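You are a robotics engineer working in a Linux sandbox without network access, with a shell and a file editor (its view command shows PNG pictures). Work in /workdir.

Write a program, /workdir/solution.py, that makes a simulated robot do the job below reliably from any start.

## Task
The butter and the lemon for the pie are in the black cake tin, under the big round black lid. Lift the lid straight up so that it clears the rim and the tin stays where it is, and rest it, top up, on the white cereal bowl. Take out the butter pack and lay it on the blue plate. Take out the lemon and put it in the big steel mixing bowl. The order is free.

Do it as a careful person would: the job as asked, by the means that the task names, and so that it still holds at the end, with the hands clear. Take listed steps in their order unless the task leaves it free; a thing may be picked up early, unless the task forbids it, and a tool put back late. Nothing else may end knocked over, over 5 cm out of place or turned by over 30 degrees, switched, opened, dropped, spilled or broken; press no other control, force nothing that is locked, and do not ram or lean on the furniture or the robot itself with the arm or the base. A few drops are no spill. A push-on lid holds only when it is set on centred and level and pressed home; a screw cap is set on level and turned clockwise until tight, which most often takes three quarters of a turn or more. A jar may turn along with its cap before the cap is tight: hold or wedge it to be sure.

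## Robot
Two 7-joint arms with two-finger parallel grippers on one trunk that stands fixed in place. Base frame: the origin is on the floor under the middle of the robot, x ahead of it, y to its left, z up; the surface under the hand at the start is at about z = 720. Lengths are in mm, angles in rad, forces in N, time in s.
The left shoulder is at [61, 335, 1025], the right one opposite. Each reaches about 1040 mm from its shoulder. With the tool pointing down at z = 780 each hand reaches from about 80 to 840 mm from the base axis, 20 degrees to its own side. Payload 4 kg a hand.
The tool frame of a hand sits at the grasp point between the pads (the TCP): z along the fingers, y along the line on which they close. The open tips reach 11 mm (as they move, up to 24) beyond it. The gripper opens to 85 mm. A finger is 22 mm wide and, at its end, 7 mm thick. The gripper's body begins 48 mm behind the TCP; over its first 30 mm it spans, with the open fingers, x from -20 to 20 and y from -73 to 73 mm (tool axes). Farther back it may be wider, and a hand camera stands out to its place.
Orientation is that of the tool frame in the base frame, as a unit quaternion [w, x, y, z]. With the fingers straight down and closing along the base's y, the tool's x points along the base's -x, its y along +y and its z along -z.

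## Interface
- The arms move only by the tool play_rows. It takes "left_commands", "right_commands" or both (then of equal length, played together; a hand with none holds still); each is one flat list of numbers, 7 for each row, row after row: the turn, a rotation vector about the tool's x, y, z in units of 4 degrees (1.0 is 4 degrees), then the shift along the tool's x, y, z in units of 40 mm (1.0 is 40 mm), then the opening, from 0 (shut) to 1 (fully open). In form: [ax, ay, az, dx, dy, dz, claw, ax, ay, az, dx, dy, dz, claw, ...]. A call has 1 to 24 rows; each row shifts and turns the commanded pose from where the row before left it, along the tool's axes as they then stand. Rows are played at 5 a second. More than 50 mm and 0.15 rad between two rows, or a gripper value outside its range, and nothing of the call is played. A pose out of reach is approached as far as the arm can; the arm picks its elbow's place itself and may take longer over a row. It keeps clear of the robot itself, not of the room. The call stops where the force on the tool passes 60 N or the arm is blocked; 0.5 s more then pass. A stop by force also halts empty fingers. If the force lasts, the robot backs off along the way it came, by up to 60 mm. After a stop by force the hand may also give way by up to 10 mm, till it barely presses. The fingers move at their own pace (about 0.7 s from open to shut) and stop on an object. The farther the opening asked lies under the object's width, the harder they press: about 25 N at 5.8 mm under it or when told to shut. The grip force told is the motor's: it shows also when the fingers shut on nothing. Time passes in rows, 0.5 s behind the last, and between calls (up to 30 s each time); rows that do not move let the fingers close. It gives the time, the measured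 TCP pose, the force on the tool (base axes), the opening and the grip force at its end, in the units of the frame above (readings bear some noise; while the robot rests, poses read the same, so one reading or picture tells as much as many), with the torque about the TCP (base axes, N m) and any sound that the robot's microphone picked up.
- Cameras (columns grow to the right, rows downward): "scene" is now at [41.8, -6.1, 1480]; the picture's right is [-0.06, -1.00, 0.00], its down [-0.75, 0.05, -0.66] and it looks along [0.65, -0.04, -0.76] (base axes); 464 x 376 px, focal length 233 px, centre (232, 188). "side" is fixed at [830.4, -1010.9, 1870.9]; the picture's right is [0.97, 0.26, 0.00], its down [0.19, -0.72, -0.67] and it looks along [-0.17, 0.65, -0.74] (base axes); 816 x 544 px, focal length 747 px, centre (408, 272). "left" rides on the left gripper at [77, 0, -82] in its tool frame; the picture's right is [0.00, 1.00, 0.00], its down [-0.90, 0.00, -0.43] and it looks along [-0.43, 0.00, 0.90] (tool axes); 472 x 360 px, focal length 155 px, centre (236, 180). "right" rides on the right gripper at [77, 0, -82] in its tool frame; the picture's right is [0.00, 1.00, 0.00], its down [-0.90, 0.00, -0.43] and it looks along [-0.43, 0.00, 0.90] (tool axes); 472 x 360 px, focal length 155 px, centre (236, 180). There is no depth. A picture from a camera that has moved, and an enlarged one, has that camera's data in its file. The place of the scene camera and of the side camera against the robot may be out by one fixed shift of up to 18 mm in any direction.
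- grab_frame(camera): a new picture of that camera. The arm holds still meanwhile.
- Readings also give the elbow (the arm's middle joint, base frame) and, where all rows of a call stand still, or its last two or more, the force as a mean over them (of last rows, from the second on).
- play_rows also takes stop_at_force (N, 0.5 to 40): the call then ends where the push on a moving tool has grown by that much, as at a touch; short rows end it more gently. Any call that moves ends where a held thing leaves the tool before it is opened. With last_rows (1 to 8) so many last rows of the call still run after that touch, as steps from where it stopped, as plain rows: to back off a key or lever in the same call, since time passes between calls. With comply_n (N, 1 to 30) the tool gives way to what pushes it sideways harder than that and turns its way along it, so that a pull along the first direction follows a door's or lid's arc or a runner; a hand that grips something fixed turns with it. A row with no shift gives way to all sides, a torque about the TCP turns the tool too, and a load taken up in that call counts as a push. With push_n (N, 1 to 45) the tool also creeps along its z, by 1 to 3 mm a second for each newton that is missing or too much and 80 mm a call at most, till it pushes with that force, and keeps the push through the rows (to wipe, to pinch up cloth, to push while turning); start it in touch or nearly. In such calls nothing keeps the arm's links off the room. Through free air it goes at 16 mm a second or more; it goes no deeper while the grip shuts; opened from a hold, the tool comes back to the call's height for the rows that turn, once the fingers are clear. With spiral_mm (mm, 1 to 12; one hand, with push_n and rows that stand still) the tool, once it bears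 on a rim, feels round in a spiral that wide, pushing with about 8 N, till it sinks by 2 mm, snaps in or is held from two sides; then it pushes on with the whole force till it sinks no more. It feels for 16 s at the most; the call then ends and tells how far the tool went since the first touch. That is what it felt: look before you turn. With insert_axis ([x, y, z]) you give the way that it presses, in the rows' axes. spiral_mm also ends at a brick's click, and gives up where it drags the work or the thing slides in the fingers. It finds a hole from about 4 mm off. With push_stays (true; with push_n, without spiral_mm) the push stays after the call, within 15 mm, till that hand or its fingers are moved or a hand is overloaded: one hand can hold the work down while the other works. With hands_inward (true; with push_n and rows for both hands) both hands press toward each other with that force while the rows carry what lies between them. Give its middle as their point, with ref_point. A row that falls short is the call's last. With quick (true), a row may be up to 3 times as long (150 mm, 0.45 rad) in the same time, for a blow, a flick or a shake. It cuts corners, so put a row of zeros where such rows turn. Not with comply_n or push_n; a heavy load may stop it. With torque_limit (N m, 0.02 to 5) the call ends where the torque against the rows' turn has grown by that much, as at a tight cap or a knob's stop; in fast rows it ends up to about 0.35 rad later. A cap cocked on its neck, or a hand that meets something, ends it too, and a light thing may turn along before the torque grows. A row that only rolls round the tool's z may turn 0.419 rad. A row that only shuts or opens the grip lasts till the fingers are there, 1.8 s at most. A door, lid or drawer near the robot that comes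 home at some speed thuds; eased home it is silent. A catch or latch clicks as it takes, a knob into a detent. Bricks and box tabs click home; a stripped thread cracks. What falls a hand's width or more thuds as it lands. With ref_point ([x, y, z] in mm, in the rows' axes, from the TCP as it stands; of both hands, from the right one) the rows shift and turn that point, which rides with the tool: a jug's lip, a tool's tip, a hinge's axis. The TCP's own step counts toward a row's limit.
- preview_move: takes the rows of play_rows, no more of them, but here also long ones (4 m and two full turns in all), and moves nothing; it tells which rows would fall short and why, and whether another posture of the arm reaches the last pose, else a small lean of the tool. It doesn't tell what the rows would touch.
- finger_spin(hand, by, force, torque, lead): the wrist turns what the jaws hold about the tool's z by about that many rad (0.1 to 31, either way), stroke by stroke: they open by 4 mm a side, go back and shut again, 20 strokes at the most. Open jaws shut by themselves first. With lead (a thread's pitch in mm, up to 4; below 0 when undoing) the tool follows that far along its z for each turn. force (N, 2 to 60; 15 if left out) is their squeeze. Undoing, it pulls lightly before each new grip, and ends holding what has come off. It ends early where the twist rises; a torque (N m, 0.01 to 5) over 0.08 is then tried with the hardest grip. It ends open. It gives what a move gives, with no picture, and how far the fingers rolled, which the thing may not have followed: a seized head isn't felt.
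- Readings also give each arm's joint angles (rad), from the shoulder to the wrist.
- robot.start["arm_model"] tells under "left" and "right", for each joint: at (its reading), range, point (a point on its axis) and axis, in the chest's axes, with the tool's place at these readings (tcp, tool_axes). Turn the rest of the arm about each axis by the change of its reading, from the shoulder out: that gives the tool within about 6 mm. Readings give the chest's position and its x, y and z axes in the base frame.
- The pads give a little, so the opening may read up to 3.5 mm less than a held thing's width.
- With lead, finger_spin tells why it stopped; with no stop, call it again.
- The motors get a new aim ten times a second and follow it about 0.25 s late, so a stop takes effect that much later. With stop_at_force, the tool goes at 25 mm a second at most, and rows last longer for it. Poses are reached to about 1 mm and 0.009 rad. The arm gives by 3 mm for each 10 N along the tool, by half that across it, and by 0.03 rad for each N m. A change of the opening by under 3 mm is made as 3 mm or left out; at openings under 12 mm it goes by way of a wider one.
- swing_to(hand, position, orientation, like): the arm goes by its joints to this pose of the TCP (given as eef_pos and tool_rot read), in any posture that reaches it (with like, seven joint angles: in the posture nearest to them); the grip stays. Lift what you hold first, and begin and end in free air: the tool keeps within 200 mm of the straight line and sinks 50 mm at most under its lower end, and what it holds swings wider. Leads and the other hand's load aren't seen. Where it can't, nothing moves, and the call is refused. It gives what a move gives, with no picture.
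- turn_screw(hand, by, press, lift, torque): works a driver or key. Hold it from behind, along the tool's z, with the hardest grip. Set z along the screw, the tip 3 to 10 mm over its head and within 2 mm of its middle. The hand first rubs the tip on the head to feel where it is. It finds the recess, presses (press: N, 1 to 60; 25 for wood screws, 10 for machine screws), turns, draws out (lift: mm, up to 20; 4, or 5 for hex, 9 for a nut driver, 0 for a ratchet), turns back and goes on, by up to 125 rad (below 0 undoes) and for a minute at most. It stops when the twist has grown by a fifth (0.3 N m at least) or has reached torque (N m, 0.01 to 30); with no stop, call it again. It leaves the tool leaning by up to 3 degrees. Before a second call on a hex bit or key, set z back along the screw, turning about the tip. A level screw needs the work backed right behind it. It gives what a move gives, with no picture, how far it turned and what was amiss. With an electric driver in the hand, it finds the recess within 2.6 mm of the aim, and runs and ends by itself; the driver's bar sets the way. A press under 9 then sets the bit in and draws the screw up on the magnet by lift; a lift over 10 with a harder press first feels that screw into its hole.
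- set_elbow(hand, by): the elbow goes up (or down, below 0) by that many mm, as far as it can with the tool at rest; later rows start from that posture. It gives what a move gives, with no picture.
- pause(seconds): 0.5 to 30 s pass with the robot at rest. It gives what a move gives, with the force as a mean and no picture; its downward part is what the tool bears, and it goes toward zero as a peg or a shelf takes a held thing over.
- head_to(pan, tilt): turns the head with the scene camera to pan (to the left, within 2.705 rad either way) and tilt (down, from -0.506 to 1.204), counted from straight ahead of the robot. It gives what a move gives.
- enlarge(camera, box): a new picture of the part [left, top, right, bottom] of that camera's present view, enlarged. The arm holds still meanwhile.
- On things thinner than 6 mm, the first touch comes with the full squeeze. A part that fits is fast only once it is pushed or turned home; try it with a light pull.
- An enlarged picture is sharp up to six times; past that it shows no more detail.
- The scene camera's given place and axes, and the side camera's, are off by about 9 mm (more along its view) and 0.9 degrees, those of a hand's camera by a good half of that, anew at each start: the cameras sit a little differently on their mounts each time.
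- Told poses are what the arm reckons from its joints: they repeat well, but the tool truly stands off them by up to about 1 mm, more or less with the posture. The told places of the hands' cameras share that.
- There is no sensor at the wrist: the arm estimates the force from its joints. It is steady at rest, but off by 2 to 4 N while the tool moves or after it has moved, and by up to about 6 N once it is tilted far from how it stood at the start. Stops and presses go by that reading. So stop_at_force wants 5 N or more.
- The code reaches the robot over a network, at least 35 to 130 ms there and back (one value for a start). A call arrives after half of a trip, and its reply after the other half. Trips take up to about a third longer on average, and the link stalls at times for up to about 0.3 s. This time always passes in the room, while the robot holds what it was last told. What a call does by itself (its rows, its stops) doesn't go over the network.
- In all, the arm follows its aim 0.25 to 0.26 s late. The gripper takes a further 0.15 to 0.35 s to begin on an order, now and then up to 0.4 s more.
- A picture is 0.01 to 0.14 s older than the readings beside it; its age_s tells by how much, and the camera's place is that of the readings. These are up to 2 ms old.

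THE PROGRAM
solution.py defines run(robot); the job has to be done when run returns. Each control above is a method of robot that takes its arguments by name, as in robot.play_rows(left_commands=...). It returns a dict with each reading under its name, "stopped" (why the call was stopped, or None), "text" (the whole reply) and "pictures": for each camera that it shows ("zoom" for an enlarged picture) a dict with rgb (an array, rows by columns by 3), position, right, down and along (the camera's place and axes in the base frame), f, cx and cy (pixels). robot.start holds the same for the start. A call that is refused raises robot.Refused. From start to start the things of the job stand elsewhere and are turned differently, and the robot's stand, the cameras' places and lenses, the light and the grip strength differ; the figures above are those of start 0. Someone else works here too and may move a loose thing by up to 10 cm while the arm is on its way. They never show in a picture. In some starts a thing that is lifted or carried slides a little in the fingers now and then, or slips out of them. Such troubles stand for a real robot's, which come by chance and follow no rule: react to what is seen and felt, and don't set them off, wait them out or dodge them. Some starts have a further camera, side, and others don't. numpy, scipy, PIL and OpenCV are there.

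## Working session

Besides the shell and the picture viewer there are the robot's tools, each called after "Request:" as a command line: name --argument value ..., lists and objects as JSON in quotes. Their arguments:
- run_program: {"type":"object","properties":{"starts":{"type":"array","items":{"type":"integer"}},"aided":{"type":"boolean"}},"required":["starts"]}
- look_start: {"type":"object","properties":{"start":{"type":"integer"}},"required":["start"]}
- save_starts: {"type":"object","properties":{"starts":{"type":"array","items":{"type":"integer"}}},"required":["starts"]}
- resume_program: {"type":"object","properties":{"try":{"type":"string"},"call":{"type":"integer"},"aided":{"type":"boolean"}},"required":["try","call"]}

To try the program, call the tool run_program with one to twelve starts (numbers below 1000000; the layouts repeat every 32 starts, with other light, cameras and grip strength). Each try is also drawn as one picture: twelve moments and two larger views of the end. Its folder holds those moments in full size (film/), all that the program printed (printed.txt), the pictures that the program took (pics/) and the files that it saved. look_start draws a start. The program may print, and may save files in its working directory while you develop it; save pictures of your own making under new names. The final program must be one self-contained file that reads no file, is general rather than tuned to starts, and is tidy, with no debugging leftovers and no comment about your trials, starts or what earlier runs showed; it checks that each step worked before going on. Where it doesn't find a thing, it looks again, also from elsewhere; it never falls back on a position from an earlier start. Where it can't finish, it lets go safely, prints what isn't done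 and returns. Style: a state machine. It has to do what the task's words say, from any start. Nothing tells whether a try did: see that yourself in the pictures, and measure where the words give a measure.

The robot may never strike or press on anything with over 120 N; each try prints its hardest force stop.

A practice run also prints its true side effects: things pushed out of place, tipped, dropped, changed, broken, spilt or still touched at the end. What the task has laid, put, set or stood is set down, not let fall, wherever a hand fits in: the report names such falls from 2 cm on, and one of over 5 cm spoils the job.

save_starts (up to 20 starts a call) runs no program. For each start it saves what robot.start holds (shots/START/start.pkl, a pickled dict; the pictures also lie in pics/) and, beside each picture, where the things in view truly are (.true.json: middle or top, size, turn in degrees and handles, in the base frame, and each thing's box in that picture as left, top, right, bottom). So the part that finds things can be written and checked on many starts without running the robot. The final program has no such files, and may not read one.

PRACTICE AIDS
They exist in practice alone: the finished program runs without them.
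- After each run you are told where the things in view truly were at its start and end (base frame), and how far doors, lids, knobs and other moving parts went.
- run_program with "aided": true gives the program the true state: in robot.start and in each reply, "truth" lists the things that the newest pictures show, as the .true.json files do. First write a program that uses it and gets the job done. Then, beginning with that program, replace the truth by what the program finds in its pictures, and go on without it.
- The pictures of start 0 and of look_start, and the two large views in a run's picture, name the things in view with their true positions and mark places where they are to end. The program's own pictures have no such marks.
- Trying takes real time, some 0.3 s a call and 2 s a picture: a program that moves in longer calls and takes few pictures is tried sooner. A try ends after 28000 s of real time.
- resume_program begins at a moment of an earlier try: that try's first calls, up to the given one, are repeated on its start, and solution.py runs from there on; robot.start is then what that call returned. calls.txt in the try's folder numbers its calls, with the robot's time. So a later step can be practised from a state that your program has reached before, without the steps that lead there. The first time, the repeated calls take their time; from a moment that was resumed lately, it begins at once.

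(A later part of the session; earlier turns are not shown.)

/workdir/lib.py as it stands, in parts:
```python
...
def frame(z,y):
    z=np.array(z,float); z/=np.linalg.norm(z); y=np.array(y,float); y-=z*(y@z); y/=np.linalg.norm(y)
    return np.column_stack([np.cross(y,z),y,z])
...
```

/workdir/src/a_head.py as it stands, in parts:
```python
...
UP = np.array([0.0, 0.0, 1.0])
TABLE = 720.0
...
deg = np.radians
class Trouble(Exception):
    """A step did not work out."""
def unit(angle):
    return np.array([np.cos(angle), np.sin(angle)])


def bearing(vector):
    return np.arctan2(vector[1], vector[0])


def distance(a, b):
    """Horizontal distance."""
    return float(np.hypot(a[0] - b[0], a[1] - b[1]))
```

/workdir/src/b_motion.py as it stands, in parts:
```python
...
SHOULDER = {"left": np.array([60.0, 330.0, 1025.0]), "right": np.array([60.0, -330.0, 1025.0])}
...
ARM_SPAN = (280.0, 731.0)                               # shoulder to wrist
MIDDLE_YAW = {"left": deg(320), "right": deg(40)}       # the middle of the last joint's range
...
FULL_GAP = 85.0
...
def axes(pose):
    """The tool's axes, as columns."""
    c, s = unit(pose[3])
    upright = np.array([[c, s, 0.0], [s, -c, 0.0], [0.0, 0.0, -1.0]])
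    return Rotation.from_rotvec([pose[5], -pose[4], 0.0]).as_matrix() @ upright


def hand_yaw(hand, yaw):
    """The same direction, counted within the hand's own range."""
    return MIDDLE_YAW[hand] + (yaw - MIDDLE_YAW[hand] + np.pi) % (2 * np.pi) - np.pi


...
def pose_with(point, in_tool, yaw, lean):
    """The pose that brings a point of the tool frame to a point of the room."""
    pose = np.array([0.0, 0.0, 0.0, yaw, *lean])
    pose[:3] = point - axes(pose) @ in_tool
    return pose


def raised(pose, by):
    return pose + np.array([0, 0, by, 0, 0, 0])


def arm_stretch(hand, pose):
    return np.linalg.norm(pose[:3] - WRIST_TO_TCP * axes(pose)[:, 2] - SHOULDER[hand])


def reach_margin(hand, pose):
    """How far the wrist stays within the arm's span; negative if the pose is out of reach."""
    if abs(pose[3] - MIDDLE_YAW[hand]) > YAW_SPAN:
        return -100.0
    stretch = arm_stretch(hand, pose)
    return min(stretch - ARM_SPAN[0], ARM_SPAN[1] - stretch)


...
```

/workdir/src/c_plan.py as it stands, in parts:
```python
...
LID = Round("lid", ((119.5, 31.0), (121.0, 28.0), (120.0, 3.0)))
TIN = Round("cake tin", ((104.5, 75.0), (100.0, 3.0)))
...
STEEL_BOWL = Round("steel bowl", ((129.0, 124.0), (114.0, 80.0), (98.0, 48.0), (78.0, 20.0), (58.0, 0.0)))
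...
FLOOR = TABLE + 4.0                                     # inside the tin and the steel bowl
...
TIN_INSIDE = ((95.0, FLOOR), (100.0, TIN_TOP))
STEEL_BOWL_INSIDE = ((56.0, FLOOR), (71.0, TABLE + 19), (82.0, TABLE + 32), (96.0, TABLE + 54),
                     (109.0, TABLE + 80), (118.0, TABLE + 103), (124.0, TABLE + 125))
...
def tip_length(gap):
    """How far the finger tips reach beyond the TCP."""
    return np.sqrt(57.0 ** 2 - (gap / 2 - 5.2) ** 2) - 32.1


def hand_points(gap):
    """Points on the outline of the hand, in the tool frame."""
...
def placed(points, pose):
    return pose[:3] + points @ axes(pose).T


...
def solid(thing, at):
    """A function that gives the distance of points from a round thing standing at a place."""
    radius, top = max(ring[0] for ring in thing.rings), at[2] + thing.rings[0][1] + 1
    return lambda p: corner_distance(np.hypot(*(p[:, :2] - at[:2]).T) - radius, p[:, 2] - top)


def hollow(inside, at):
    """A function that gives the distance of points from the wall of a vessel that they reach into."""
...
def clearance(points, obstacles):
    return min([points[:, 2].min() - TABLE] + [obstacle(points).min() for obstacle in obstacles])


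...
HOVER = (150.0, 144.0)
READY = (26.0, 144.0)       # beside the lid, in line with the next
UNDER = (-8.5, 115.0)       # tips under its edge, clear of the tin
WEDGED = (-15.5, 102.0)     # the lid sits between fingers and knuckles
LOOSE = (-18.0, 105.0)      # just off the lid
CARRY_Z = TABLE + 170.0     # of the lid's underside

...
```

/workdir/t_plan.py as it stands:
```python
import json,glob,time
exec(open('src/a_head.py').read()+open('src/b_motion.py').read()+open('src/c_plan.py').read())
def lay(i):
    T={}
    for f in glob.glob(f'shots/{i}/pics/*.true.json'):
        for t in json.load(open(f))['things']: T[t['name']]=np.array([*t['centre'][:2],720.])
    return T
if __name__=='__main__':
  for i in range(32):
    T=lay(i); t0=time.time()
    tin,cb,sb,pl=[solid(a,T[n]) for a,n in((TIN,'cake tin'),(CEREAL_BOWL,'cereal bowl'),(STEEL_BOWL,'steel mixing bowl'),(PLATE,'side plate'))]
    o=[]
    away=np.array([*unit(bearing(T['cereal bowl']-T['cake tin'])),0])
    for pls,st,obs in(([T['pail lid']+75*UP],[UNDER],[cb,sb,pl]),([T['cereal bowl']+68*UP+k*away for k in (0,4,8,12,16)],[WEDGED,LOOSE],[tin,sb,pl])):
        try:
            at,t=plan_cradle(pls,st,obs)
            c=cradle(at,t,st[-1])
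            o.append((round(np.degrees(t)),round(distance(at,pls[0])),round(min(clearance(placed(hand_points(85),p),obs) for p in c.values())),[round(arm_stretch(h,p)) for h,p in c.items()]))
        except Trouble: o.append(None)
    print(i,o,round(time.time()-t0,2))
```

```bash
cd /workdir; python3 - <<'E'
import pickle,numpy as np
def back(pic,u,v,z):
    d=pic['along']+pic['right']*(u-pic['cx'])/pic['f']+pic['down']*(v-pic['cy'])/pic['f']
    return pic['position']+d*(z-pic['position'][2])/d[2]
k=816/620
for i,(u,v) in {4:(499,146),10:(1070-620,207),13:(1716-1240,186),2:(389,526-413),24:(1755-1240,1072-826),12:(1821-1240,598-413)}.items():
    p=pickle.load(open(f'shots/{i}/start.pkl','rb'))['pictures']['side']
    P=back(p,u*k,v*k,720); print(i,P.round())
    if i==13:
        for uu,vv in((1686,88),(1765,100),(1728,103),(1700,0),(1765,0)):
            d=p['along']+p['right']*((uu-1240)*k-p['cx'])/p['f']+p['down']*(vv*k-p['cy'])/p['f']
            t=((P-p['position'])[:2]@d[:2])/(d[:2]@d[:2]); Q=p['position']+t*d; print('   ',Q.round(),np.hypot(*(Q-P)[:2]).round())
E
python3 - <<'E'
s=open('/workdir/src/c_plan.py').read()
s=s.replace('''UNDER = (-8.5, 115.0)       # tips under its edge, clear of the tin
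WEDGED = (-15.5, 102.0)     # the lid sits between fingers and knuckles
LOOSE = (-18.0, 105.0)      # just off the lid
''','''UNDER = (-7.5, 113.0)       # tips under its edge, clear of the tin
WEDGED = (-15.5, 100.5)     # the lid sits between fingers and knuckles
SQUEEZED = (-15.5, 97.0)    # as commanded, so that the arms press a little
LOOSE = (-18.0, 105.0)      # just off the lid
''').replace('READY = (26.0, 144.0) ','READY = (29.5, 144.0) ')
s+='''# ---------------------------------------------------------------- planning: lemon and butter

# size is (length, width, height); holds are how far the finger tips go past the middle, the best first.
Item = namedtuple("Item", "name hand size corner_radius holds lean")
LEMON = Item("lemon", "right", (86.0, 58.0, 57.0), 28.0, (14.0, 9.0, 4.0), 0.0)
BUTTER = Item("butter", "left", (100.0, 62.0, 40.0), 2.0, (11.0, 5.0, -3.0, -7.0, -10.0), deg(20))
Lying = namedtuple("Lying", "item centre yaw size")
Grasp = namedtuple("Grasp", "pose gap firm lying")
FIRM_HOLD = 5.0


def item_solid(lying):
    """A function that gives the distance of points from the lemon or the butter."""
    turn = Rotation.from_rotvec(lying.yaw * UP).as_matrix()
    radius = lying.item.corner_radius

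    def gap(p):
        q = np.abs((p - lying.centre) @ turn) - np.array(lying.size) / 2 + radius
        return np.linalg.norm(np.maximum(q, 0), axis=1) + np.minimum(q.max(axis=1), 0) - radius
    return gap


def plan_grasp(lying, obstacles):
    """The best grasp across the item's width that leaves the hand clear of the obstacles."""
    item, width = lying.item, lying.size[1]
    closed = hand_points(width)
    opened = {gap: hand_points(gap) for gap in {min(width + extra, FULL_GAP) for extra in (9, 14, 22)}}
    skews = (0, -15, 15) if item is LEMON else (0,)
    options = []
    for flip, skew, lean, shift, hold in itertools.product(
            (0, np.pi), deg(skews), deg((0, 10, 20, -10, -20, 30, -30)), (0, -7, 7), item.holds):
        yaw = hand_yaw(item.hand, lying.yaw + flip + skew)
        point = lying.centre + shift * np.array([*unit(yaw), 0])
        pose = pose_with(point, np.array([0, 0, tip_length(width) - hold]), yaw, lean * unit(yaw))
        if min(reach_margin(item.hand, pose), reach_margin(item.hand, raised(pose, 70))) < 0:
            continue
        closed_room = clearance(placed(closed, pose), obstacles)
        for gap, points in opened.items():
            room = min(closed_room, clearance(placed(points, pose), obstacles))
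            merit = (4 * min(room, 2.5) + min(room, 6) + min(gap - width, 16) / 4 + 0.35 * hold
                     - 6 * abs(lean - item.lean) - 8 * abs(skew) - 0.3 * abs(shift)
                     - 0.5 * abs(yaw - MIDDLE_YAW[item.hand]))
            if room > -1:
                options.append((merit, Grasp(pose, gap, hold >= FIRM_HOLD, lying)))
    if not options:
        raise Trouble("the hand cannot get round the " + item.name)
    return max(options, key=lambda option: option[0])[1]


def held_point(grasp):
    """The middle of the held item in the tool frame."""
    return axes(grasp.pose).T @ (grasp.lying.centre - grasp.pose[:3])


def plan_laying(grasp, at, obstacles):
    """The pose that lays the held item on the surface at a point, the way up that it lay before."""
    hand = grasp.lying.item.hand
    centre = at + UP * grasp.lying.size[2] / 2
    outward = unit(bearing(at - SHOULDER[hand]))
    points = hand_points(grasp.gap)
    options = []
    for turn, tip_over, short in itertools.product(deg(np.arange(-180, 180, 10)), deg((0, 6, 12)), (0, 15, 30)):
        lean = Rotation.from_rotvec(turn * UP).apply([*grasp.pose[4:], 0])[:2] + tip_over * outward
        yaw = hand_yaw(hand, grasp.pose[3] + turn)
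        pose = pose_with(centre - short * np.array([*outward, 0]), held_point(grasp), yaw, lean)
        if min(reach_margin(hand, pose), reach_margin(hand, raised(pose, 50))) < 0:
            continue
        room = clearance(placed(points, pose)[points[:, 2] < -20], obstacles)
        if room > 2:
            merit = (min(room, 20) + 10 * lean @ outward + 2 * unit(yaw) @ outward - 100 * tip_over - 0.5 * short)
            options.append((merit, pose))
    if not options:
        raise Trouble("the place for the %s is out of reach" % grasp.lying.item.name)
    return max(options, key=lambda option: option[0])[1]


def plan_bowl(grasp, bowl):
    """The pose that brings the held lemon lowest into the steel bowl, and how far it then is from touching."""
    hand, lying = grasp.lying.item.hand, grasp.lying
    wall = hollow(STEEL_BOWL_INSIDE, bowl)
    outward = bearing(bowl - SHOULDER[hand])
    yaw = hand_yaw(hand, outward)
    hand_outline = hand_points(lying.size[1] + 12)
    skin = np.array([[np.cos(a) * lying.size[0] / 2, 0, np.sin(a) * lying.size[2] / 2]
                     for a in deg(np.arange(0, 360, 15))]) + held_point(grasp)
    heights = np.arange(FLOOR + 26, TABLE + 130, 1.5)
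    options = []
    for lean, offset in itertools.product(deg(np.arange(0, 56, 2.5)), np.arange(-96, 41, 4)):
        centre = np.array([*(bowl[:2] + offset * unit(outward)), 0.0])
        base = pose_with(centre, held_point(grasp), yaw, lean * unit(outward))
        body, fruit = placed(hand_outline, base), placed(skin, base)
        if arm_stretch(hand, raised(base, FLOOR + 45)) > ARM_SPAN[1]:
            continue
        for z in heights:
            room, gap = wall(body + z * UP).min(), wall(fruit + z * UP).min()
            if room > 4 and gap > 0:
                if reach_margin(hand, raised(base, z)) >= 0:
                    merit = -z - gap + 0.3 * min(room, 20) - 0.03 * abs(offset) - 3 * abs(lean - deg(15))
                    options.append((merit, raised(base, z), gap, room))
                break
    if not options:
        raise Trouble("the steel bowl is out of reach")
    return max(options, key=lambda option: option[0])[1:]


'''
open('/workdir/src/c_plan.py','w').write(s)
E
cat > t_plan2.py <<'E'
exec(open('t_plan.py').read().split("if __name__")[0])
np.set_printoptions(precision=1,suppress=True)
def ps(p): return np.r_[p[:3],np.degrees(p[3:])]
for i in range(32):
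    T=lay(i); t0=time.time(); c=T['cake tin']
    obs=[hollow(TIN_INSIDE,c),solid(LID,T['cereal bowl']+68*UP),solid(STEEL_BOWL,T['steel mixing bowl'])]
    le=Lying(LEMON,c+[-3,-54,32],deg(90),LEMON.size); bu=Lying(BUTTER,c+[0,40,24],0,BUTTER.size); b2=Lying(BUTTER,c+[0,5,24],0,BUTTER.size)
    g=plan_grasp(le,obs+[item_solid(bu)]); g2=plan_grasp(bu,obs); g3=plan_grasp(b2,obs)
    t1=time.time()
    p,gap,room=plan_bowl(g,T['steel mixing bowl']); t2=time.time()
    lp=plan_laying(g3,T['side plate']+9*UP,[solid(TIN,c),solid(STEEL_BOWL,T['steel mixing bowl'])])
    cen=p[:3]+axes(p)@held_point(g)
    if i in(0,11,12,2,24): print('  lemon',ps(g.pose),g.gap,g.firm,'butter',ps(g2.pose),g2.gap,g2.firm,ps(g3.pose),g3.gap,g3.firm)
    print(i,'bowl d',round(distance(T['steel mixing bowl'],SHOULDER['right'])),cen-T['steel mixing bowl'],round(np.degrees(np.hypot(*p[4:]))),round(gap),round(room),'lay',ps(lp),round(t1-t0,1),round(t2-t1,1))
E
python3 t_plan2.py
```

```text
4 [849. 579. 720.]
10 [839. 541. 720.]
13 [849. 566. 720.]
    [ 709.  492. 1088.] 158.0
    [ 942.  600. 1078.] 100.0
    [ 836.  561. 1049.] 14.0
    [ 712.  495. 1377.] 154.0
    [ 882.  580. 1390.] 36.0
2 [686. 605. 720.]
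24 [822. 459. 720.]
12 [894. 582. 720.]
  lemon [497.   -2.1 757.4  90.   -0.  -20. ] 80.0 True butter [500.   90.  772.7 360.    0.   -0. ] 76.0 False [497.4  55.  751.3 360.   20.   -0. ] 84.0 True
0 bowl d 832 [-7.9 -1.1 34.5] 18 0 17 lay [737.5 142.9 756.3 340.   18.8  -6.8] 0.3 1.5
1 bowl d 790 [-19.7  -3.6  33. ] 7 0 16 lay [757.4 150.5 756.3 350.   19.7  -3.5] 0.3 1.6
  lemon [347.   97.9 757.4  90.   -0.  -20. ] 80.0 True butter [350.  190.  772.7 360.    0.   -0. ] 76.0 False [348.7 155.  751.6 360.   10.   -0. ] 84.0 True
2 bowl d 815 [ 0.   0.  34.5] 18 0 17 lay [608.7 200.2 756.6 350.    9.8  -1.7] 0.3 1.5
3 bowl d 828 [-3.9 -1.  34.5] 18 0 17 lay [596.7 295.  756.6 360.   10.   -0. ] 0.3 1.5
4 bowl d 834 [-11.7  -2.8  34.5] 18 0 17 lay [739.4 410.5 756.3 370.   19.7   3.5] 0.3 1.5
5 bowl d 813 [ 0.   0.  34.5] 18 0 17 lay [608.7 200.2 756.6 350.    9.8  -1.7] 0.3 1.5
6 bowl d 912 [19.8  3.  39. ] 40 0 13 lay [736.4 250.5 756.3 350.   19.7  -3.5] 0.3 1.1
7 bowl d 820 [ 0.   0.  34.5] 18 0 17 lay [673.4 295.  756.3 360.   20.   -0. ] 0.3 1.5
8 bowl d 867 [ 3.9  0.8 36. ] 28 0 17 lay [749.5 118.9 756.3 340.   18.8  -6.8] 0.3 1.4
9 bowl d 923 [27.3  6.1 40.5] 45 0 10 lay [785.4 245.5 756.3 350.   19.7  -3.5] 0.3 1.1
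10 bowl d 951 [31.3  6.6 63. ] 55 20 4 lay [706.4 380.  756.3 360.   20.   -0. ] 0.3 0.9
  lemon [447.   47.9 757.4  90.   -0.  -20. ] 80.0 True butter [450.  140.  772.7 360.    0.   -0. ] 76.0 False [447.4 105.  751.3 360.   20.   -0. ] 84.0 True
11 bowl d 769 [ 0.  0. 33.] 7 0 17 lay [707.5 150.9 756.3 340.   18.8  -6.8] 0.3 1.6
  lemon [547.   97.9 757.4  90.   -0.  -20. ] 80.0 True butter [550.  190.  772.7 360.    0.   -0. ] 76.0 False [547.4 155.  751.3 360.   20.   -0. ] 84.0 True
12 bowl d 720 [ 0.  0. 33.] 7 0 17 lay [765.5 140.9 756.3 340.   18.8  -6.8] 0.3 1.6
13 bowl d 955 [-58.2 -14.7  91.5] 32 6 4 lay [736.4 394.5 756.3 370.   19.7   3.5] 0.3 0.9
14 bowl d 876 [ 0.  0. 36.] 28 0 15 lay [739.5 103.9 756.3 340.   18.8  -6.8] 0.3 1.3
15 bowl d 717 [ 0.  0. 33.] 7 0 17 lay [751.4 209.5 756.3 350.   19.7  -3.5] 0.3 1.7
16 bowl d 810 [ 0.   0.  34.5] 18 0 17 lay [747.4 188.5 756.3 350.   19.7  -3.5] 0.4 1.8
17 bowl d 854 [ 4.   0.6 36. ] 28 0 17 lay [742.4 225.5 756.3 350.   19.7  -3.5] 0.3 1.4
18 bowl d 846 [ 3.9  0.9 36. ] 28 0 17 lay [608.7 200.2 756.6 350.    9.8  -1.7] 0.3 1.4
19 bowl d 950 [27.7  4.  57. ] 53 15 4 lay [753.4 186.5 756.3 350.   19.7  -3.5] 0.3 0.9
20 bowl d 941 [27.6  4.6 49.5] 50 8 4 lay [746.4 210.5 756.3 350.   19.7  -3.5] 0.3 1.0
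21 bowl d 857 [ 3.9  0.9 36. ] 28 0 17 lay [757.4 150.5 756.3 350.   19.7  -3.5] 0.3 1.4
22 bowl d 931 [19.8  3.  40.5] 45 0 4 lay [788.4 245.5 756.3 350.   19.7  -3.5] 0.3 1.0
23 bowl d 951 [31.5  5.5 63. ] 55 20 4 lay [795.4 206.5 756.3 350.   19.7  -3.5] 0.3 0.9
  lemon [447.   -2.1 757.4  90.   -0.  -20. ] 80.0 True butter [450.   90.  772.7 360.    0.   -0. ] 76.0 False [447.4  55.  751.3 360.   20.   -0. ] 84.0 True
24 bowl d 715 [ 0.  0. 33.] 7 0 17 lay [691.4 208.5 756.3 350.   19.7  -3.5] 0.3 1.6
25 bowl d 844 [ 4.   0.5 36. ] 28 0 17 lay [684.5 134.9 756.3 340.   18.8  -6.8] 0.3 1.4
26 bowl d 864 [ 4.   0.4 36. ] 28 0 17 lay [745.4 290.  756.3 360.   20.   -0. ] 0.3 1.3
27 bowl d 837 [-15.7  -3.2  34.5] 18 0 17 lay [653.4 361.  756.3 360.   20.   -0. ] 0.3 1.5
28 bowl d 922 [27.8  3.1 40.5] 45 0 10 lay [731.4 151.5 756.3 350.   19.7  -3.5] 0.3 1.1
29 bowl d 719 [ 0.  0. 33.] 8 0 17 lay [713.4 234.5 756.3 350.   19.7  -3.5] 0.3 1.6
30 bowl d 843 [-19.6  -4.   34.5] 18 0 16 lay [725.4 262.5 756.3 350.   19.7  -3.5] 0.4 1.4
31 bowl d 908 [23.6  4.1 39. ] 40 0 16 lay [807.4 200.5 756.3 350.   19.7  -3.5] 0.5 1.2
```

```bash
cd /workdir && ls && wc -l src/* && cat src/a_head.py src/b_motion.py
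```

```text
ex.py
lay.py
lib.py
mont.py
pics
runs
shots
solution.py
src
start0
t_plan.py
t_plan2.py
v
   42 src/a_head.py
  146 src/b_motion.py
  228 src/c_plan.py
  416 total
"""Lift the lid off the cake tin onto the cereal bowl, then put the lemon into the steel
bowl and the butter on the blue plate.

The lid is carried by both hands, cradled on their open fingers. The head camera finds
things roughly; the hand cameras, calibrated against the lid, measure them.
Lengths are in mm and angles in rad, in the base frame. A hand pose is the vector
[x, y, z, yaw, lean_x, lean_y]: the yaw of the camera's side of the hand, and the
direction and angle by which the fingers lean from straight down.
"""
import itertools
from collections import namedtuple

import cv2
import numpy as np
from scipy import ndimage
from scipy.optimize import least_squares
from scipy.spatial.transform import Rotation

HANDS = ("left", "right")
UP = np.array([0.0, 0.0, 1.0])
TABLE = 720.0
TRAVEL_Z = 920.0            # a hand and its load pass over everything at this height
deg = np.radians


class Trouble(Exception):
    """A step did not work out."""


def unit(angle):
    return np.array([np.cos(angle), np.sin(angle)])


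def bearing(vector):
    return np.arctan2(vector[1], vector[0])


def distance(a, b):
    """Horizontal distance."""
    return float(np.hypot(a[0] - b[0], a[1] - b[1]))


# ---------------------------------------------------------------- poses and motion

SHOULDER = {"left": np.array([60.0, 330.0, 1025.0]), "right": np.array([60.0, -330.0, 1025.0])}
WRIST_TO_TCP = 309.5
ARM_SPAN = (280.0, 731.0)                               # shoulder to wrist
MIDDLE_YAW = {"left": deg(320), "right": deg(40)}       # the middle of the last joint's range
YAW_SPAN = deg(125)
FULL_GAP = 85.0
PARK = {"left": np.array([350.0, 400.0, 1060.0, deg(230), 0.0, 0.0]),
        "right": np.array([350.0, -420.0, 1060.0, deg(130), 0.0, 0.0])}


def axes(pose):
    """The tool's axes, as columns."""
    c, s = unit(pose[3])
    upright = np.array([[c, s, 0.0], [s, -c, 0.0], [0.0, 0.0, -1.0]])
    return Rotation.from_rotvec([pose[5], -pose[4], 0.0]).as_matrix() @ upright


def hand_yaw(hand, yaw):
    """The same direction, counted within the hand's own range."""
    return MIDDLE_YAW[hand] + (yaw - MIDDLE_YAW[hand] + np.pi) % (2 * np.pi) - np.pi


def pose_from_axes(hand, position, tool):
    z = tool[:, 2]
    lean = unit(bearing(z)) * np.arccos(np.clip(-z[2], -1, 1))
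    upright = Rotation.from_rotvec([-lean[1], lean[0], 0.0]).as_matrix() @ tool
    return np.array([*position, hand_yaw(hand, bearing(upright[:, 0])), *lean])


def pose_with(point, in_tool, yaw, lean):
    """The pose that brings a point of the tool frame to a point of the room."""
    pose = np.array([0.0, 0.0, 0.0, yaw, *lean])
    pose[:3] = point - axes(pose) @ in_tool
    return pose


def raised(pose, by):
    return pose + np.array([0, 0, by, 0, 0, 0])


def arm_stretch(hand, pose):
    return np.linalg.norm(pose[:3] - WRIST_TO_TCP * axes(pose)[:, 2] - SHOULDER[hand])


def reach_margin(hand, pose):
    """How far the wrist stays within the arm's span; negative if the pose is out of reach."""
    if abs(pose[3] - MIDDLE_YAW[hand]) > YAW_SPAN:
        return -100.0
    stretch = arm_stretch(hand, pose)
    return min(stretch - ARM_SPAN[0], ARM_SPAN[1] - stretch)


def within_reach(hand, pose):
    """The pose, drawn toward the shoulder if it lies too far out."""
    pose = pose.copy()
    while arm_stretch(hand, pose) > ARM_SPAN[1]:
        pose[:2] += 2.0 * unit(bearing(SHOULDER[hand] - pose[:3]))
    return pose


def eased(rows):
    """Fractions of a way that starts and ends gently; no step is over 1.5 / rows."""
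    u = np.linspace(0, 1, max(int(np.ceil(rows)), 1) + 1)
    return 3 * u ** 2 - 2 * u ** 3


class Arms:
    """Moves the hands and keeps the newest readings."""

    def __init__(self, robot):
        self.robot = robot
        self.now = robot.start
        self.opening = {hand: min(self.gap(hand), FULL_GAP) for hand in HANDS}

    def pose(self, hand):
        w, x, y, z = self.now[hand + "_tool_rot"]
        return pose_from_axes(hand, self.now[hand + "_eef_pos"], Rotation.from_quat([x, y, z, w]).as_matrix())

    def gap(self, hand):
        return self.now[hand + "_finger_gap"]

    def force(self, hand):
        return np.array(self.now[hand + "_ft_force"])

    def rows(self, hand, path):
        rows = []
        for a, b in zip(path, path[1:]):
            tool = axes(a)
            turn = Rotation.from_matrix(tool.T @ axes(b)).as_rotvec() / deg(4)
            rows.append([*turn, *(tool.T @ (b[:3] - a[:3]) / 40), self.opening[hand] / FULL_GAP])
        return np.array(rows)

    def follow(self, paths, **options):
        """Play paths of equal length, each from its first pose on. True if nothing stopped them."""
        rows = {hand: self.rows(hand, path) for hand, path in paths.items()}
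        count = len(next(iter(rows.values())))
        for part in np.array_split(np.arange(count), -(-count // 24)):
            commands = {hand + "_commands": rows[hand][part].ravel().tolist() for hand in rows}
            self.now = self.robot.play_rows(**commands, **options)
            if self.now["stopped"]:
                return False
        return True

    def attempt(self, goals, step=45.0, **options):
        """Move the hands straight to their goals. True if they got there."""
        starts = {hand: self.pose(hand) for hand in goals}
        ways = {hand: goals[hand] - starts[hand] for hand in goals}
        rows = max(max(np.linalg.norm(way[:3]) / step, (abs(way[3]) + np.hypot(*way[4:])) / 0.14)
                   for way in ways.values())
        paths = {hand: [starts[hand] + s * ways[hand] for s in eased(1.5 * rows)] for hand in goals}
        return self.follow(paths, **options) and self.near(goals)

    def near(self, goals, tolerance=5.0):
        errors = [self.pose(hand) - goal for hand, goal in goals.items()]
        return all(np.linalg.norm(e[:3]) < tolerance and np.abs(e[3:]).max() < 0.05 for e in errors)

    def move(self, goals, step=45.0):
        """Move the hands through free air; a move that merely falls short is tried once more."""
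        for _ in range(2):
            if self.attempt(goals, step):
                return
            if self.now["stopped"]:
                break
        raise Trouble("a hand did not get to its place: %s" % (self.now["stopped"] or "out of reach"))

    def rise(self, hands):
        """Bring those of the hands that are low straight up to the travelling height."""
        poses = {hand: self.pose(hand) for hand in hands}
        goals = {hand: within_reach(hand, raised(pose, TRAVEL_Z - pose[2]))
                 for hand, pose in poses.items() if pose[2] < TRAVEL_Z - 10}
        if goals:
            self.move(goals, step=35.0)

    def park(self, hands=HANDS):
        self.rise(hands)
        goals = {hand: PARK[hand] for hand in hands if not self.near({hand: PARK[hand]})}
        if goals:
            self.move(goals)

    def set_gap(self, hand, gap):
        self.opening[hand] = float(np.clip(gap, 0, FULL_GAP))
        self.follow({hand: [self.pose(hand)] * 2})
```

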